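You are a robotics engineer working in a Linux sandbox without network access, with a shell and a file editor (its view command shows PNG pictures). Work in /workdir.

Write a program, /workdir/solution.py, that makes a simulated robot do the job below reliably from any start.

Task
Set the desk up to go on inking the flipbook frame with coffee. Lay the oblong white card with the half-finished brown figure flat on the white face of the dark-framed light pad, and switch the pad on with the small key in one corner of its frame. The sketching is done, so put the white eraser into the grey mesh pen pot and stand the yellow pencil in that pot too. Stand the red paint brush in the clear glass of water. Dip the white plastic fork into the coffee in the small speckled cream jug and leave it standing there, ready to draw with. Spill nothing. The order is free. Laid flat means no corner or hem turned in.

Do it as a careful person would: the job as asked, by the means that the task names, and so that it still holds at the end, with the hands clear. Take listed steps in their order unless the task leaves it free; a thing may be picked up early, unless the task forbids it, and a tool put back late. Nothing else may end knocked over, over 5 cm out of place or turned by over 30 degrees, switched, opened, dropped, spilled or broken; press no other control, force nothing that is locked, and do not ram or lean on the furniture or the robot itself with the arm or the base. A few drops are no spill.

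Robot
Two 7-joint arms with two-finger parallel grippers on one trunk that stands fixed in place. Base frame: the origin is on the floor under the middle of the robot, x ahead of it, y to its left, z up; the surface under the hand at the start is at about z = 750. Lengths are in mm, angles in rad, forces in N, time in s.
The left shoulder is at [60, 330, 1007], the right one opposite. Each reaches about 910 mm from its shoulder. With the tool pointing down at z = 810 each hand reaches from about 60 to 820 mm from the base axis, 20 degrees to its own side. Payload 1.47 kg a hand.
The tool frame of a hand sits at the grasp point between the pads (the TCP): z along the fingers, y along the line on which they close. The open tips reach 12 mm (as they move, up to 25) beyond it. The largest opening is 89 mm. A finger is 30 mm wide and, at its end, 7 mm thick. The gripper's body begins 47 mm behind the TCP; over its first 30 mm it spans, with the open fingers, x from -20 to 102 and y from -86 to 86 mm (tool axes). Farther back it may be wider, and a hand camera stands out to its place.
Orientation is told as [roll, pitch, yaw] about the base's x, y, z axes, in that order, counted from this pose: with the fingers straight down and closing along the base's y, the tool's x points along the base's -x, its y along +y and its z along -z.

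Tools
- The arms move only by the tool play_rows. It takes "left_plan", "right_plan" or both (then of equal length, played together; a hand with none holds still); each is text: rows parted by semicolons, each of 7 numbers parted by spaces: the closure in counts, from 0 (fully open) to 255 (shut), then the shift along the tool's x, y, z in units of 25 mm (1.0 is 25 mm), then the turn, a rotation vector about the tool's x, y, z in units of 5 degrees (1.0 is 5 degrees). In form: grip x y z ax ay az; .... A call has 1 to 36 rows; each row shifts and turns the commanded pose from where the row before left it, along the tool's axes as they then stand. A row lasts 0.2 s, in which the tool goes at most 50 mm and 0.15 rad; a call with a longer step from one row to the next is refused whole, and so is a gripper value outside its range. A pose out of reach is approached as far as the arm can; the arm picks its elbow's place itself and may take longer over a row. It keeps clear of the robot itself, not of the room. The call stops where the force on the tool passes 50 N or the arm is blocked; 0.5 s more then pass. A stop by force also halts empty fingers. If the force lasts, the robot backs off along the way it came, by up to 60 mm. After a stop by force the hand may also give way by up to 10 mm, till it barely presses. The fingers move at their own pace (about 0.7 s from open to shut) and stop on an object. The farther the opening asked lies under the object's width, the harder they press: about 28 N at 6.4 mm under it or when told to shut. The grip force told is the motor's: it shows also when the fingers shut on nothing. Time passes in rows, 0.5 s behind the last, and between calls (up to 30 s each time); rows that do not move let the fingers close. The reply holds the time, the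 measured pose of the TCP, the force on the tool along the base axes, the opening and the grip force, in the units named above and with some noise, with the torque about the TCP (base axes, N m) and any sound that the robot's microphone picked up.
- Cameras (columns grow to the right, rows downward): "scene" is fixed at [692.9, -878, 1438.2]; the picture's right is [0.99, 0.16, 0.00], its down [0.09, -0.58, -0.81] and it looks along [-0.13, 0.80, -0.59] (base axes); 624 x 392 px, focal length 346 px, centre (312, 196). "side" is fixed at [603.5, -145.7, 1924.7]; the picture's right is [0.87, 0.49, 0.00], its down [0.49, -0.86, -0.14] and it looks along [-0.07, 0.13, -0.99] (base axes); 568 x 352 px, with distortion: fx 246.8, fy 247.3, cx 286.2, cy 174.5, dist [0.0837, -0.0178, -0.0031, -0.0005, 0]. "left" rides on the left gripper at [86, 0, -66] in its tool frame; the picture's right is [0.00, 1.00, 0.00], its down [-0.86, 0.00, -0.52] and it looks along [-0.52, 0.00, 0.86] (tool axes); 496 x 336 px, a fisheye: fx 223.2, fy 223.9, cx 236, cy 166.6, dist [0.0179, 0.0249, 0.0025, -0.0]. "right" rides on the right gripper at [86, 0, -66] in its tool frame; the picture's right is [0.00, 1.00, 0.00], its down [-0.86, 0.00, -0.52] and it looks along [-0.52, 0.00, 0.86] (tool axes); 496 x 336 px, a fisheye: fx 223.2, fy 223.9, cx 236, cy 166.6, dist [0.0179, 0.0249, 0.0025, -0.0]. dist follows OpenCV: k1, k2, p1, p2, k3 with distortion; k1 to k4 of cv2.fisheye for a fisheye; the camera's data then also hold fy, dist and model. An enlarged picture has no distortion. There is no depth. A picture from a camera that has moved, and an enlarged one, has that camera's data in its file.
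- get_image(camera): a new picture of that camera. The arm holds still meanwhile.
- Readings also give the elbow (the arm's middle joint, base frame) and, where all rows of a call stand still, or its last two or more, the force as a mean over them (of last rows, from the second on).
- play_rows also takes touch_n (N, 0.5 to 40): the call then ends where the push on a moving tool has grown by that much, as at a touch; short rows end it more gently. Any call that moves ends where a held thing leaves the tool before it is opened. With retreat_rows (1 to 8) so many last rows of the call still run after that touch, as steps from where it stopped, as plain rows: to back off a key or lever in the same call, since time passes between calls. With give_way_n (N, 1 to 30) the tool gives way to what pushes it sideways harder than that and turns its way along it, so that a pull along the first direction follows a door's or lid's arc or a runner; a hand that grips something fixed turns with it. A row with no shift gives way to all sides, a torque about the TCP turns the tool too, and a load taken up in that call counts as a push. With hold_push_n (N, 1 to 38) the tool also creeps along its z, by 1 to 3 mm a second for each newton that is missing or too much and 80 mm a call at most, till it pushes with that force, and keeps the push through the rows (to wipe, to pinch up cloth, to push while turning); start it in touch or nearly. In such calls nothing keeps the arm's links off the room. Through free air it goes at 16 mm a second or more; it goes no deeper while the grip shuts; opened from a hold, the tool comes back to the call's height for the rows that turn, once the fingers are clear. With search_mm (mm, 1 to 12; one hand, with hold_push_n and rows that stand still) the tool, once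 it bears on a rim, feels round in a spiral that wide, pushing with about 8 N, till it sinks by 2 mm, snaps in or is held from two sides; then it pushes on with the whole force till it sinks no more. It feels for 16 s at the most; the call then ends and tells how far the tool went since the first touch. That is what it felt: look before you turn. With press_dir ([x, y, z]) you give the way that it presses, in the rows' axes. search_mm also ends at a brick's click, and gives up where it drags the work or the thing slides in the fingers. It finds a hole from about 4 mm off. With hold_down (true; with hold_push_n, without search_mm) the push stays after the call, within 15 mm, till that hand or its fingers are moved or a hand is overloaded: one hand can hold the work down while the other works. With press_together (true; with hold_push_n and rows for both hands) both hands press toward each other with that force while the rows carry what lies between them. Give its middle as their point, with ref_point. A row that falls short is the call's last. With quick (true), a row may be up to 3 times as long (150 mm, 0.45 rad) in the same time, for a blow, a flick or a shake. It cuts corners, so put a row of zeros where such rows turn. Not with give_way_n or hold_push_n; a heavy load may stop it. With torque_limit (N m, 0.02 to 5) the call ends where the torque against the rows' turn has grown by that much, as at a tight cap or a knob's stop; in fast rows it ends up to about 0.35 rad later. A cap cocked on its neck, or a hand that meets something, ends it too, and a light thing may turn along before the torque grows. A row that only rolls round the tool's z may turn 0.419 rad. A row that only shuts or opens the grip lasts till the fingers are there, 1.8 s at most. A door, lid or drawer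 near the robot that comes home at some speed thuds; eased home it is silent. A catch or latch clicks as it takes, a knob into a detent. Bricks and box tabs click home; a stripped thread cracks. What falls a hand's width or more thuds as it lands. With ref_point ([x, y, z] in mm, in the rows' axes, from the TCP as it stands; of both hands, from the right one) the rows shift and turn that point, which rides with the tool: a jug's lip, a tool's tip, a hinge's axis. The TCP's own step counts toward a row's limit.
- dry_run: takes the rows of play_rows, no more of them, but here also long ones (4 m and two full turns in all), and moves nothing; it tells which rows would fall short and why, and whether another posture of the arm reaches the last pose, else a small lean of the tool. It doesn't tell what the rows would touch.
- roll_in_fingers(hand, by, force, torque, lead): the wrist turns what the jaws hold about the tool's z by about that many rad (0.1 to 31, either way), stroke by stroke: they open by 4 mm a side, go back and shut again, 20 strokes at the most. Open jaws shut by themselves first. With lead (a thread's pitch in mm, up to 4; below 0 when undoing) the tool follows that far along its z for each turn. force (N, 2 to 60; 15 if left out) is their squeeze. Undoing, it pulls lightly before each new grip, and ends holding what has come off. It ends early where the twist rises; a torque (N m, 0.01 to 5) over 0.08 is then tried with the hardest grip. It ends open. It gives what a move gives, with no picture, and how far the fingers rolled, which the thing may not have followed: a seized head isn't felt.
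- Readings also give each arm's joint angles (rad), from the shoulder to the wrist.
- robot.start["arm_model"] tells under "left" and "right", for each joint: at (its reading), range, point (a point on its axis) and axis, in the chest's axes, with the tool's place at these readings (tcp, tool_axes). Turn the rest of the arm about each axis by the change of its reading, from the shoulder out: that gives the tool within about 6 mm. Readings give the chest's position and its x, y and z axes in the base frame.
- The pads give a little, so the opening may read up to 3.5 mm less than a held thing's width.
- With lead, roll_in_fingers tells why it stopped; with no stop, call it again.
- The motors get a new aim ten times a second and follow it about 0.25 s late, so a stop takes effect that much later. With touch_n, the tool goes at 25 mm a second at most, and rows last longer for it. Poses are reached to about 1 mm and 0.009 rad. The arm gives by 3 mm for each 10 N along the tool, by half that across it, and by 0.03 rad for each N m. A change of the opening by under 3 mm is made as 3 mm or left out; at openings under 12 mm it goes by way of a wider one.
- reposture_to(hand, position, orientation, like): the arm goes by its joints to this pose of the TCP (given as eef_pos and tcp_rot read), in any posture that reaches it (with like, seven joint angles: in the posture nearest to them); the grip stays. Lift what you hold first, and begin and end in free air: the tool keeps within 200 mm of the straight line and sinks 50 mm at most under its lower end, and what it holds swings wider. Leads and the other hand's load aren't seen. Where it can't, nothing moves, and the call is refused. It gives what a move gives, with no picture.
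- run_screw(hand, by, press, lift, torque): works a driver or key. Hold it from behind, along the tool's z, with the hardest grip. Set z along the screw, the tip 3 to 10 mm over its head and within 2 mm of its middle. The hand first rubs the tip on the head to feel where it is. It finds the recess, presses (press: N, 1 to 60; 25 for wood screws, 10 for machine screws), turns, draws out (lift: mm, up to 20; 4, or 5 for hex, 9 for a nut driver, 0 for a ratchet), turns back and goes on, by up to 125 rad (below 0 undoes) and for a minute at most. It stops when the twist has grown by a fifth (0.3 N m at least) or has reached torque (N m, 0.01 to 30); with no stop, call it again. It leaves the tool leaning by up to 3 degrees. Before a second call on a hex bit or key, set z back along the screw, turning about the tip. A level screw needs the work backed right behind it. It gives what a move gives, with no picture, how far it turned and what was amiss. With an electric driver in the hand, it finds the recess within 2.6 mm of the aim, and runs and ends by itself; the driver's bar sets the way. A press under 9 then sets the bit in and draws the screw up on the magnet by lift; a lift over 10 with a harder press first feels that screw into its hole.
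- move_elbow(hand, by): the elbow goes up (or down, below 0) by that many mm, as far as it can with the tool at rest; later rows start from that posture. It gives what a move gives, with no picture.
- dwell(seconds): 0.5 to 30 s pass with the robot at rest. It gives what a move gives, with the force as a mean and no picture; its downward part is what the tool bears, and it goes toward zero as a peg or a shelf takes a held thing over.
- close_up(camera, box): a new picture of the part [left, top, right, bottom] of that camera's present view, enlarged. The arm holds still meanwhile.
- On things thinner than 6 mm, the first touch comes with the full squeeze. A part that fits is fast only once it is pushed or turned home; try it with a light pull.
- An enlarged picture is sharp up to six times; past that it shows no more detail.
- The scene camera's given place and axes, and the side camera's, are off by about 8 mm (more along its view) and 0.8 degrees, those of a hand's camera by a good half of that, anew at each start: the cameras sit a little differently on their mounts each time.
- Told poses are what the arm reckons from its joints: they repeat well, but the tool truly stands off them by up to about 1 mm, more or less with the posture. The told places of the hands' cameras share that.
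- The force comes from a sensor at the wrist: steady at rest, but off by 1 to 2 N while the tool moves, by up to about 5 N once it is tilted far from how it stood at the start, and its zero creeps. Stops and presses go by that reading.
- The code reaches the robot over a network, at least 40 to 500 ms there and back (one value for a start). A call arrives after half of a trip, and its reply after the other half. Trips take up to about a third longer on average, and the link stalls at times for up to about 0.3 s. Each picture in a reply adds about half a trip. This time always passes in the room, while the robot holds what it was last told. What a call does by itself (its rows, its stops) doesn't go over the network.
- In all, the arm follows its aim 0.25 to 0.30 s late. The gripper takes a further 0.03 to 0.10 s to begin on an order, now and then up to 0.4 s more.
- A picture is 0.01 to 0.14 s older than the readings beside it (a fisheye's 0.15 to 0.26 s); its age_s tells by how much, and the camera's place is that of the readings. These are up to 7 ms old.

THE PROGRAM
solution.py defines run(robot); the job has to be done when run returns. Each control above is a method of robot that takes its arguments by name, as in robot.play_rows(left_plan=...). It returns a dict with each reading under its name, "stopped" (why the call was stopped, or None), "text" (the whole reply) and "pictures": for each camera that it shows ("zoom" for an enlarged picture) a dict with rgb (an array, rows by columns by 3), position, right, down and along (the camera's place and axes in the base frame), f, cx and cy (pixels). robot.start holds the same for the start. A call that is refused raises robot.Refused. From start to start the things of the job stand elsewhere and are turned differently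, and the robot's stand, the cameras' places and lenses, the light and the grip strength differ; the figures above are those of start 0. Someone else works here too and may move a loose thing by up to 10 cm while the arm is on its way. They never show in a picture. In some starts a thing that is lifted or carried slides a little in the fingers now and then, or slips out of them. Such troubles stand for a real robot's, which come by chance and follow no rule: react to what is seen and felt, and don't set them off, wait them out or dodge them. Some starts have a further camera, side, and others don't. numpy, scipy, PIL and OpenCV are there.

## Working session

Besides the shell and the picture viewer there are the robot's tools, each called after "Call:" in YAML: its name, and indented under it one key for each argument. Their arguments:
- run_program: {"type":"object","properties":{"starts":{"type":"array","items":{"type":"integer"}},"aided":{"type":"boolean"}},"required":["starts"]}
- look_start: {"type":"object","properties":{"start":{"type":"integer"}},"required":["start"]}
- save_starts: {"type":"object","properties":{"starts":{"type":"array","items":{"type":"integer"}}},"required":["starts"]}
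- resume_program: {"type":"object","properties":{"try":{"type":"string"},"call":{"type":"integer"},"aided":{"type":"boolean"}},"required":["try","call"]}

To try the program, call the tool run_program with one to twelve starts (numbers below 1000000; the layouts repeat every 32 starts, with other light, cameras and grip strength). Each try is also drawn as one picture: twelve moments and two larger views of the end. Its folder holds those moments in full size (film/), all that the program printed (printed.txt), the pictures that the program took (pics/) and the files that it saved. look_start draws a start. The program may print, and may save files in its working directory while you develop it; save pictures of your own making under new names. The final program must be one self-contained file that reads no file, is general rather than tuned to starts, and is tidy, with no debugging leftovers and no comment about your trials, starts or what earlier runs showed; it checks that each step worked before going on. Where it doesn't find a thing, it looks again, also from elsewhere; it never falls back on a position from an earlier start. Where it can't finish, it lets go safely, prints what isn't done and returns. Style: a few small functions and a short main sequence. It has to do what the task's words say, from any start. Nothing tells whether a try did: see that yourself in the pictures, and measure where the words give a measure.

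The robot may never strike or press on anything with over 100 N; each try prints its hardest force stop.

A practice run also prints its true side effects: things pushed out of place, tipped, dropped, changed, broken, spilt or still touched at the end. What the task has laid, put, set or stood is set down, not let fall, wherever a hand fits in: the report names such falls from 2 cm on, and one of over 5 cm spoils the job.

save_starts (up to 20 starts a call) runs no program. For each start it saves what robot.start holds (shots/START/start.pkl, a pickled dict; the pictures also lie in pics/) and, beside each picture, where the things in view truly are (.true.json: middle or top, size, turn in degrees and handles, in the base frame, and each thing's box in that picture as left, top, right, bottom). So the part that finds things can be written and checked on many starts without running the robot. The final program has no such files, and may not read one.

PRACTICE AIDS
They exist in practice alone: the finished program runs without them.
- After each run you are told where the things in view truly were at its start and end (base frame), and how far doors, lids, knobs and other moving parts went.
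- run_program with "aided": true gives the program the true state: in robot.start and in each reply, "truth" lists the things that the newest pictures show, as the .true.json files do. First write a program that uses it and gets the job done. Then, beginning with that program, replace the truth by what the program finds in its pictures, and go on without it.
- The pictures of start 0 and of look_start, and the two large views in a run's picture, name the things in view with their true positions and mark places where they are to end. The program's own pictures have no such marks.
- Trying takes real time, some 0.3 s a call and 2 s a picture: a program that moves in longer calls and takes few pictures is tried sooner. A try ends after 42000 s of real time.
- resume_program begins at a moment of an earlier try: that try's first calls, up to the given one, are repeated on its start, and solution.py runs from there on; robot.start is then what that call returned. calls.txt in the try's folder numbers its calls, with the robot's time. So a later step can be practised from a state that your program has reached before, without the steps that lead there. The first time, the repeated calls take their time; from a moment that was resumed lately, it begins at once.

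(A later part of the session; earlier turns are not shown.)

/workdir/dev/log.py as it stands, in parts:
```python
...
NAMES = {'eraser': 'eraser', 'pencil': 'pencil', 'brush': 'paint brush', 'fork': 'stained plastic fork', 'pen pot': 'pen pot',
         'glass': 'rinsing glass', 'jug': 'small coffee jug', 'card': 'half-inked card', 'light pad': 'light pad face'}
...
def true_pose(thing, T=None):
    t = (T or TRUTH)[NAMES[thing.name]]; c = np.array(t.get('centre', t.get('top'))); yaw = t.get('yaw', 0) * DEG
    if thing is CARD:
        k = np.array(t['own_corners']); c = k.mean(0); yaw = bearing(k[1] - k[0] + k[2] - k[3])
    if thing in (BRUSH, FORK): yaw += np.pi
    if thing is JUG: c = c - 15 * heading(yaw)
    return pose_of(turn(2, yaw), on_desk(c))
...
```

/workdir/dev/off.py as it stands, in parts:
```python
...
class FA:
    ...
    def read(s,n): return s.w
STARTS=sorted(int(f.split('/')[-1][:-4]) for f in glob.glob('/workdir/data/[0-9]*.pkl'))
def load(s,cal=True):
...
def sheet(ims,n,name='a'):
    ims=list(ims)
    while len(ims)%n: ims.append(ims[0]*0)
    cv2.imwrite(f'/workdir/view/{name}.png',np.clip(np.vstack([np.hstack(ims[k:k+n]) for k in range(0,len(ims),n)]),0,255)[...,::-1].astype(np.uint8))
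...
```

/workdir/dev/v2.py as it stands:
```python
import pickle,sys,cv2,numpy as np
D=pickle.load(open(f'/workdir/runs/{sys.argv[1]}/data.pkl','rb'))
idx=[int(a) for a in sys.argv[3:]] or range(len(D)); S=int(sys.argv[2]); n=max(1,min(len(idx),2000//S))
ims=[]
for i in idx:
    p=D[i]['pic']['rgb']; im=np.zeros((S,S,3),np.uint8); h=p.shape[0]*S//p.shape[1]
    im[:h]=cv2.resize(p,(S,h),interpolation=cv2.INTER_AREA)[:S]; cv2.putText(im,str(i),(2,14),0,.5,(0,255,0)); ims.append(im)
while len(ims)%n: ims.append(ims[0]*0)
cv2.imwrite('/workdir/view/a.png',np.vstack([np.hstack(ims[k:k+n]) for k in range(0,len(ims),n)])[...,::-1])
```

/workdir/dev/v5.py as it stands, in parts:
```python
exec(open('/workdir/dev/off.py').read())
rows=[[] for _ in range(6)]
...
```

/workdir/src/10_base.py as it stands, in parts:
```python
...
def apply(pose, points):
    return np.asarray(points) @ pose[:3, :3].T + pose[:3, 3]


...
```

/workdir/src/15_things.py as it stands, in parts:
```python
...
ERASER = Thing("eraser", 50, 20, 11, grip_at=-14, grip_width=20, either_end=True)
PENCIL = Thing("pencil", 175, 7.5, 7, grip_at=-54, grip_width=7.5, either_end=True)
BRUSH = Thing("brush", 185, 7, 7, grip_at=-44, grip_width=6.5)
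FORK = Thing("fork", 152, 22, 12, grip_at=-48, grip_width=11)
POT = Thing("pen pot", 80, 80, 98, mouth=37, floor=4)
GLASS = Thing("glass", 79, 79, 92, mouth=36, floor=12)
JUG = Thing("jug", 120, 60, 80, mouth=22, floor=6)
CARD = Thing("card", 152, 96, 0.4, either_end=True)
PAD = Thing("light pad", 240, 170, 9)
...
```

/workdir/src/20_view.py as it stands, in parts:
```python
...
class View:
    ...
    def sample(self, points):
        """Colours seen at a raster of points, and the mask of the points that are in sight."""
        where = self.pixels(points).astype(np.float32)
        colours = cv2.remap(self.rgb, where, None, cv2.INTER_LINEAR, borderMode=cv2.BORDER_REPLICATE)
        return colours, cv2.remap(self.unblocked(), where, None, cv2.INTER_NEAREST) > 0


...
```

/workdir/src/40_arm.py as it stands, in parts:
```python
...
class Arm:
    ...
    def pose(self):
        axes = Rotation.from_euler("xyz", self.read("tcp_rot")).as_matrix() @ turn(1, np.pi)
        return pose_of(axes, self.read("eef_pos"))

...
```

View /workdir/view/a.png

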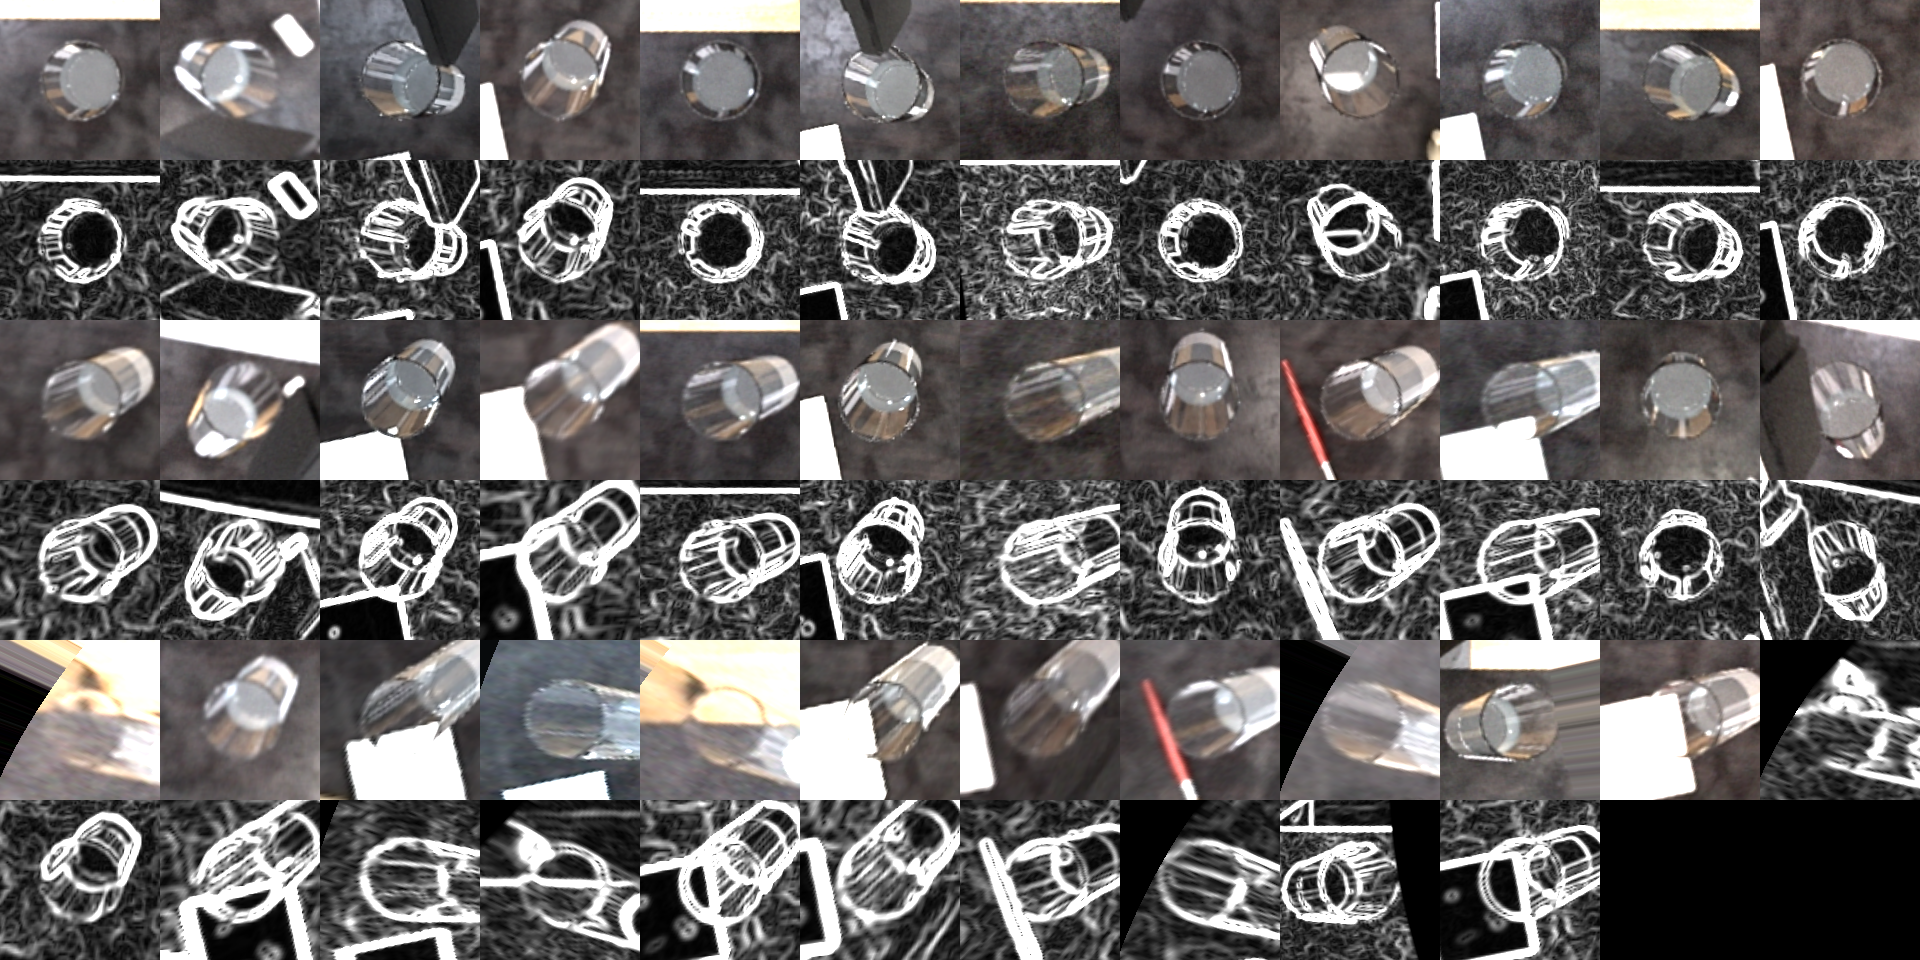

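```bash
cd /workdir; cat > dev/v6.py <<'E'
exec(open('/workdir/dev/off.py').read())
# mean appearance of each thing in its own frame
out={}
for s in STARTS:
    D,A=load(s);T=D[-1]['truth']
    for th,h,rx,ry in ((PENCIL,4,100,16),(BRUSH,4,100,16),(FORK,5,100,16),(ERASER,11,100,16),(CARD,0,100,55),(PAD,9,130,95),(POT,98,60,50),(GLASS,92,60,50),(JUG,80,70,50)):
        v=[d['view'] for d in D if d['tag']==NAMES[th.name]][0]
        c=.2 if th not in (PAD,) else .3
        y,x=np.meshgrid(np.arange(ry,-ry,-c),np.arange(-rx,rx,c),indexing='ij')
        P=apply(true_pose(th,T),np.stack([x,y,x*0+h],-1))
        out.setdefault(th,[]).append(v.sample(P)[0])
im=np.zeros((1900,1900,3));
def put(a,r,c): im[r:r+a.shape[0],c:c+a.shape[1]]=a
for k,th in enumerate((PENCIL,BRUSH,FORK,ERASER)):
    put(np.mean(out[th],0),k*320,0); put(out[th][4],k*320+160,0)
put(out[CARD][4][:,50:950],0,1000); put(out[PAD][4],560,1000)
put(np.mean(out[POT],0),1300,0);put(2*np.mean(out[GLASS],0),1300,600);put(np.mean(out[JUG],0),1300,1200)
im=im[:1800].copy()
for x in range(0,1001,50): im[:1280:8,min(x,999)]=(0,255,0) if x%250==0 else (0,120,255)
sheet([im],1)
E
python dev/v6.py
```

```text
(no output)
```

View /workdir/view/a.png

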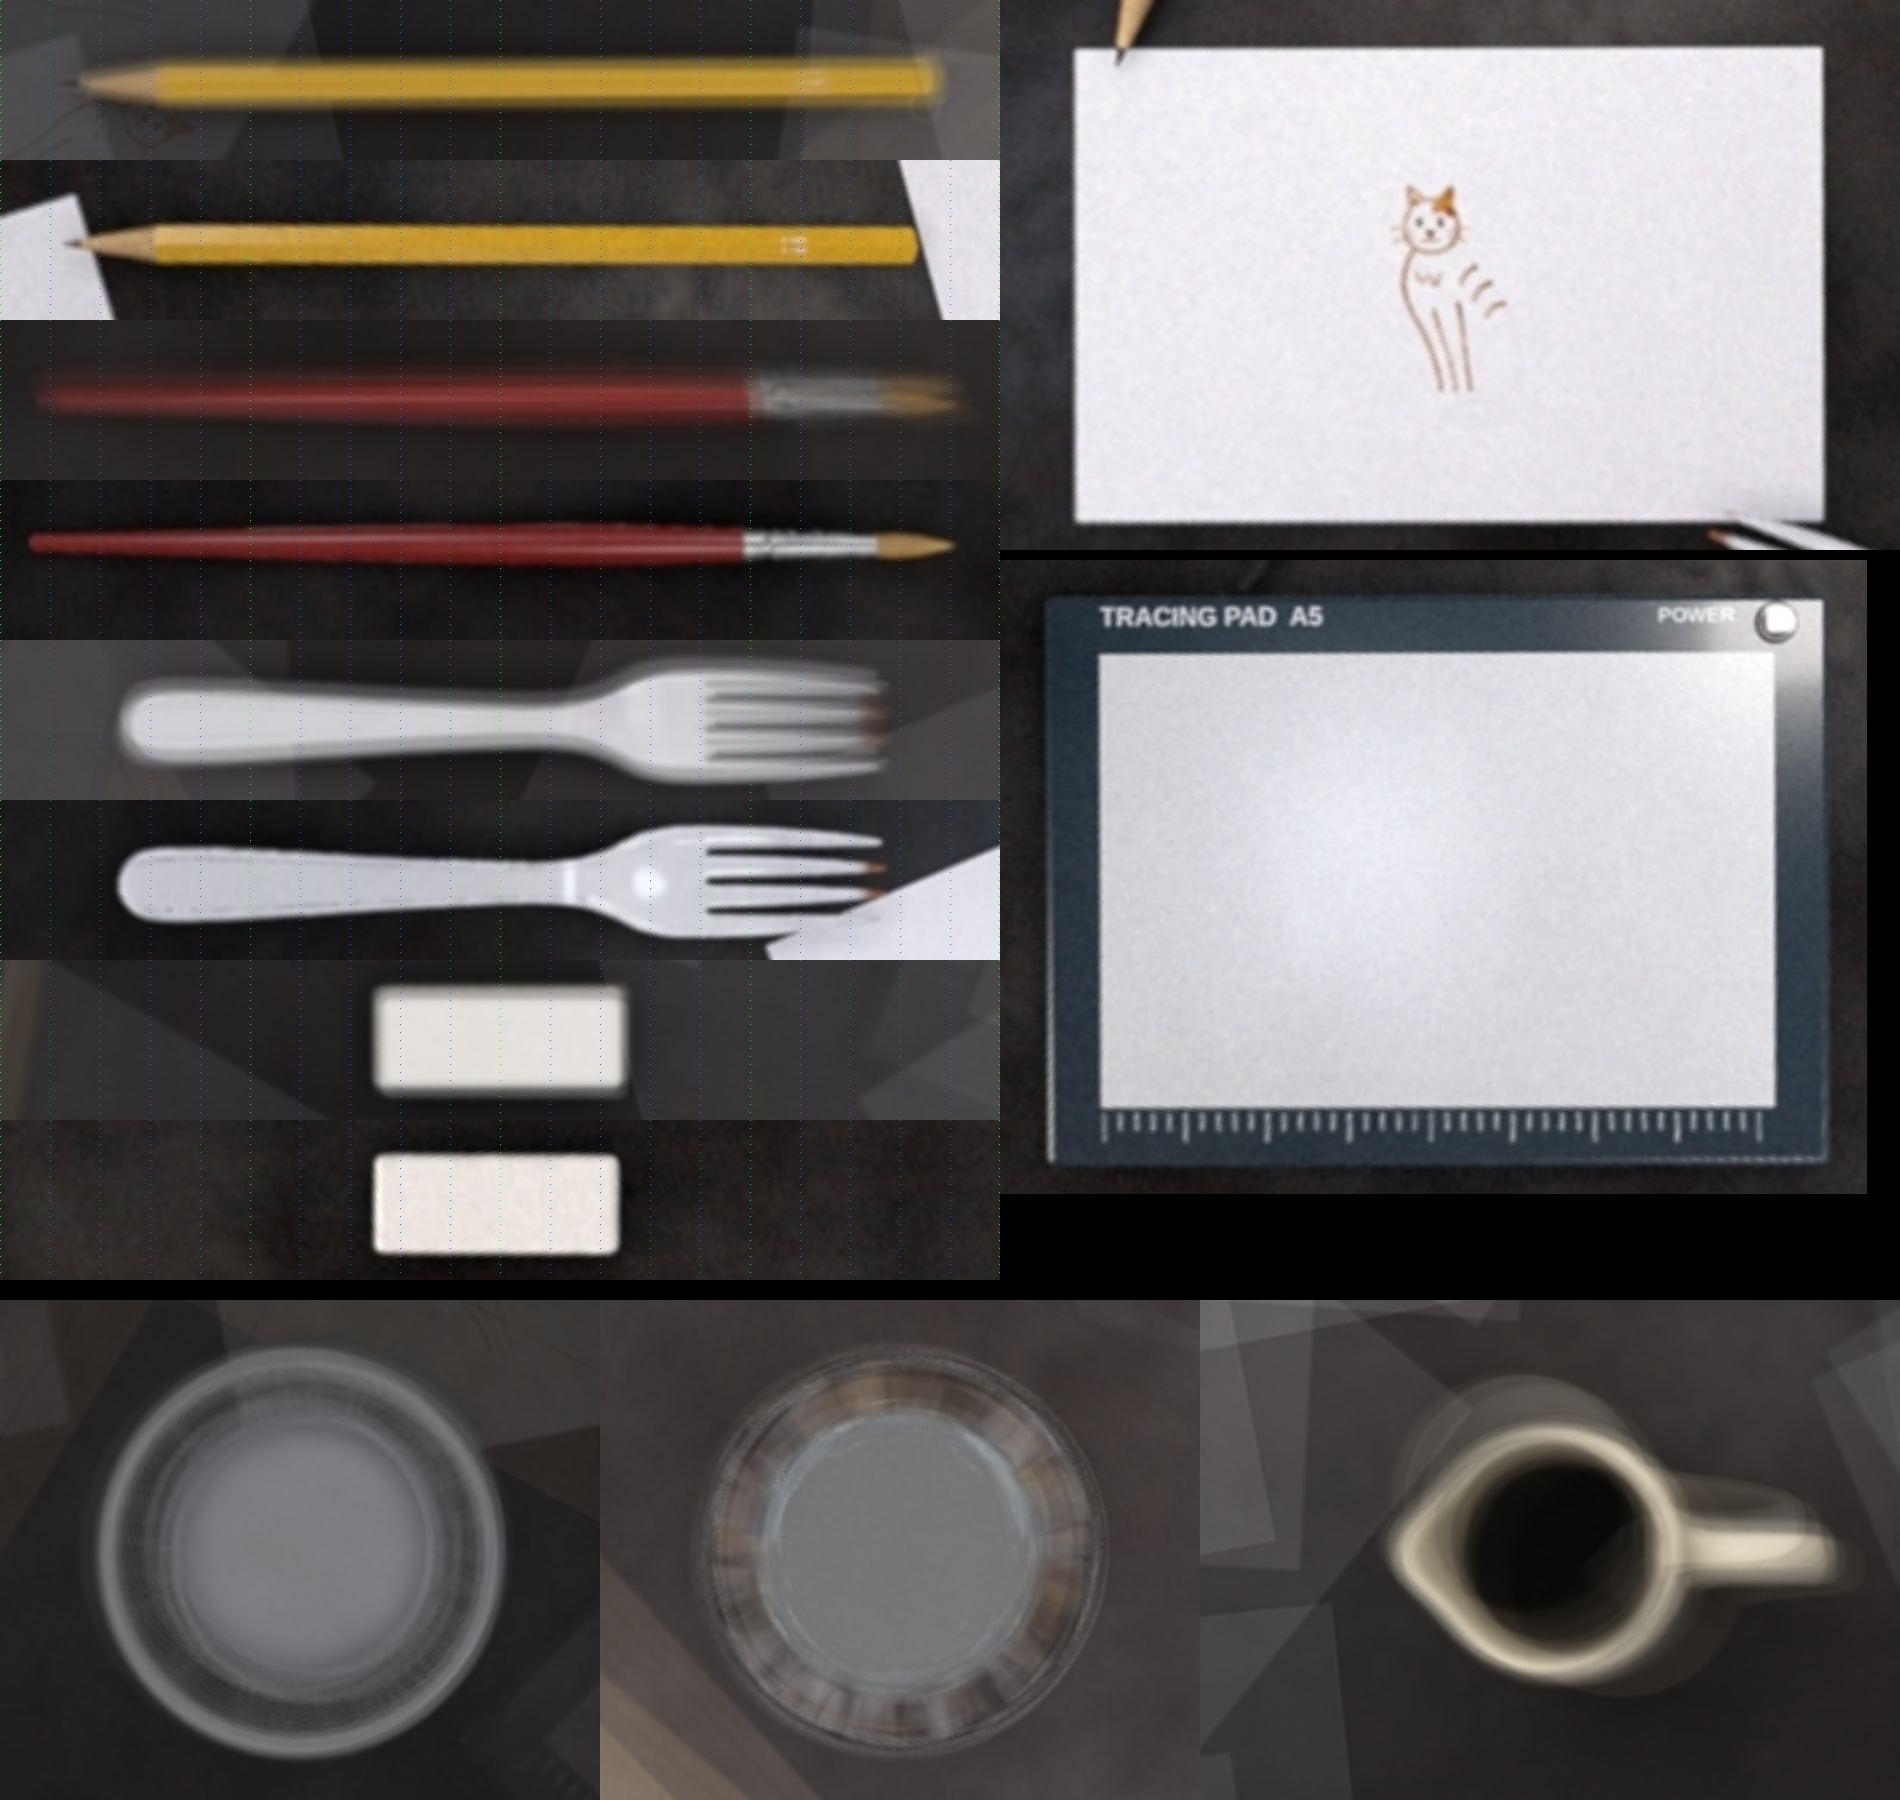

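```bash
cd /workdir; cat > dev/v7.py <<'E'
exec(open('/workdir/dev/off.py').read())
def line(a,b,h,y=0): return np.array([(x,y,h) for x in np.linspace(a,b,20)])
def ring(r,h): return np.array([(r*np.cos(a),r*np.sin(a),h) for a in np.linspace(-2.2,2.2,20)])
P={'pencil':(PENCIL,line(-60,80,5)),'cone':(PENCIL,line(-78,-72,4)),'red':(BRUSH,line(-60,40,4)),'ferrule':(BRUSH,line(54,72,4)),'fork':(FORK,line(-70,35,5)),'eraser':(ERASER,line(-20,20,11)),
'card':(CARD,line(-60,60,0,35)),'face':(PAD,line(-90,90,9)),'frame':(PAD,np.array([(108*s,y,9) for s in(1,-1) for y in range(-60,60,10)])),'potfloor':(POT,ring(20,4)),'potrim':(POT,ring(38.5,98)),'water':(GLASS,ring(15,55)),'jugrim':(JUG,ring(24,80)),'jugbody':(JUG,ring(26,50)),'desk':(GLASS,ring(90,0))}
R={}
for s in STARTS:
    D,A=load(s);T=D[-1]['truth'];V=[d['view'] for d in D if d['tag'] in('start','survey')]
    print(s,[int(np.percentile(d['view'].rgb.mean(2),99)) for d in D])
    for n,(th,p) in P.items():
        w=apply(true_pose(th,T),p)[None]
        v=[d['view'] for d in D if d['tag']==NAMES[th.name]][0]
        W=sorted([u for u in V if u.sample(w)[1].all()],key=lambda u:np.linalg.norm(u.pose[:3,3]-w[0,0]))
        for k,u in (('close',v),('far',W[0])):
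            c=np.median(u.sample(w)[0][0],0); R.setdefault((n,k),[]).append([c.mean(),100*(c[0]-c[1])/(c.max()+10),100*(c[1]-c[2])/(c.max()+10)])
for k,r in R.items(): print(k,'grey,rg,gb',*[f'[{a:.0f} {b:.0f} {c:.0f}]' for a,b,c in np.percentile(r,[0,50,100],axis=0).T])
E
python dev/v7.py; python - <<'E'
import pickle
D=pickle.load(open('/workdir/runs/013_start2/data.pkl','rb'))
print([(i,d['tag'][0][0],d['tag'][1][0],[t[1] for t in d['tag'] if t[1]][:1]) for i,d in enumerate(D)])
E
python dev/v2.py 013_start2 250
```

```text
2 [236, 225, 239, 249, 251, 211, 252, 254, 242, 247, 245, 238, 237, 255, 252, 241, 219, 223, 160]
3 [249, 255, 251, 251, 255, 226, 255, 255, 248, 255, 233, 255, 255, 255, 254, 254, 255, 255, 254]
4 [218, 230, 252, 231, 239, 190, 233, 220, 149, 140, 239, 211, 220, 211, 241, 175, 244, 104, 209]
5 [235, 255, 237, 237, 225, 216, 242, 235, 140, 216, 245, 255, 255, 255, 254, 200, 252, 238, 221]
6 [240, 218, 255, 239, 254, 248, 253, 242, 163, 233, 200, 235, 223, 219, 235, 240, 234, 197, 154]
7 [250, 253, 240, 230, 254, 209, 248, 233, 148, 185, 249, 255, 238, 236, 237, 210, 210, 249, 210]
8 [203, 214, 210, 231, 224, 219, 245, 216, 138, 178, 211, 207, 213, 238, 194, 205, 230, 181, 181]
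9 [215, 196, 239, 238, 254, 229, 223, 235, 196, 167, 220, 226, 225, 209, 221, 217, 221, 229, 218]
11 [239, 220, 255, 254, 249, 254, 241, 255, 233, 255, 255, 214, 228, 183, 210, 185, 215, 200, 196]
12 [247, 235, 239, 255, 249, 249, 255, 255, 219, 214, 243, 245, 235, 248, 253, 244, 231, 252, 208]
13 [253, 228, 250, 249, 255, 215, 255, 241, 255, 156, 255, 215, 231, 234, 224, 251, 208, 200, 217]
14 [224, 251, 228, 234, 231, 223, 223, 227, 197, 231, 223, 249, 250, 249, 247, 255, 255, 254, 205]
('pencil', 'close') grey,rg,gb [102 129 144] [15 20 24] [32 52 58]
('pencil', 'far') grey,rg,gb [103 128 163] [16 20 22] [35 45 49]
('cone', 'close') grey,rg,gb [64 138 187] [8 17 19] [3 22 23]
('cone', 'far') grey,rg,gb [49 132 206] [10 15 24] [9 18 21]
('red', 'close') grey,rg,gb [28 77 141] [13 55 63] [1 3 4]
('red', 'far') grey,rg,gb [57 74 96] [43 48 54] [1 2 4]
('ferrule', 'close') grey,rg,gb [21 125 235] [-1 2 7] [-0 2 4]
('ferrule', 'far') grey,rg,gb [102 144 172] [-1 2 4] [-2 2 4]
('fork', 'close') grey,rg,gb [174 204 255] [-2 1 4] [-4 -2 0]
('fork', 'far') grey,rg,gb [159 203 249] [-2 0 3] [-4 -2 0]
('eraser', 'close') grey,rg,gb [186 230 248] [-6 2 4] [-3 2 4]
('eraser', 'far') grey,rg,gb [188 206 246] [-6 2 5] [-3 3 3]
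('card', 'close') grey,rg,gb [213 236 255] [-6 0 2] [-6 -1 0]
('card', 'far') grey,rg,gb [203 229 255] [-2 1 4] [-3 -1 0]
('face', 'close') grey,rg,gb [196 221 247] [-7 -1 3] [-7 -2 -0]
('face', 'far') grey,rg,gb [190 236 253] [-8 -0 3] [-6 -1 1]
('frame', 'close') grey,rg,gb [45 55 61] [-20 -15 -12] [-18 -13 -10]
('frame', 'far') grey,rg,gb [42 62 79] [-17 -12 -7] [-13 -11 -8]
('potfloor', 'close') grey,rg,gb [109 127 151] [-7 1 3] [-8 -2 1]
('potfloor', 'far') grey,rg,gb [97 115 144] [-6 1 3] [-8 -2 1]
('potrim', 'close') grey,rg,gb [89 109 162] [-3 0 2] [-6 -2 1]
('potrim', 'far') grey,rg,gb [82 114 135] [-5 1 2] [-5 -1 2]
('water', 'close') grey,rg,gb [46 57 82] [-3 0 5] [-3 -1 2]
('water', 'far') grey,rg,gb [48 58 77] [-3 0 5] [-3 -1 1]
('jugrim', 'close') grey,rg,gb [145 191 211] [2 5 7] [8 11 15]
('jugrim', 'far') grey,rg,gb [135 156 178] [1 4 7] [8 10 14]
('jugbody', 'close') grey,rg,gb [133 172 214] [2 5 9] [8 11 13]
('jugbody', 'far') grey,rg,gb [101 141 164] [2 5 9] [9 11 14]
('desk', 'close') grey,rg,gb [23 32 41] [1 5 8] [-3 0 4]
('desk', 'far') grey,rg,gb [24 28 39] [2 5 11] [-4 -1 3]
[(0, 'look_at', 'locate', ['light pad']), (1, 'look_at', 'locate', ['light pad']), (2, 'look_at', 'locate', ['pen pot']), (3, 'look_at', 'locate', ['eraser']), (4, 'pick_up', 'stow', ['eraser']), (5, 'inhand', 'stow', ['eraser']), (6, 'inhand', 'stow', ['eraser']), (7, 'look_at', 'stow', ['eraser']), (8, 'look_at', 'locate', ['glass']), (9, 'look_at', 'locate', ['brush']), (10, 'pick_up', 'stow', ['brush']), (11, 'inhand', 'stow', ['brush']), (12, 'inhand', 'stow', ['brush']), (13, 'inhand', 'stand_in', ['brush']), (14, 'look_at', 'stow', ['brush']), (15, 'look_at', 'locate', ['pen pot']), (16, 'look_at', 'locate', ['pencil']), (17, 'pick_up', 'stow', ['pencil']), (18, 'inhand',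 'stow', ['pencil']), (19, 'inhand', 'stow', ['pencil']), (20, 'inhand', 'stand_in', ['pencil']), (21, 'look_at', 'stow', ['pencil']), (22, 'look_at', 'locate', ['jug']), (23, 'look_at', 'locate', ['fork']), (24, 'pick_up', 'lay_within_reach', ['fork']), (25, 'inhand', 'lay_within_reach', ['fork']), (26, 'look_at', 'locate', ['fork']), (27, 'pick_up', 'stow', ['fork']), (28, 'inhand', 'stow', ['fork']), (29, 'inhand', 'stow', ['fork']), (30, 'inhand', 'stand_in', ['fork']), (31, 'look_at', 'stow', ['fork']), (32, 'look_at', 'locate', ['card']), (33, 'look_at', 'locate', ['card']), (34, 'carry_card', 'lay_card', ['card']), (35, 'carry_card', 'lay_card', ['card']), (36, 'carry_card', 'lay_card', ['card']), (37, 'look_at', 'locate', ['card']), (38, 'look_at', 'locate', ['card'])]
```

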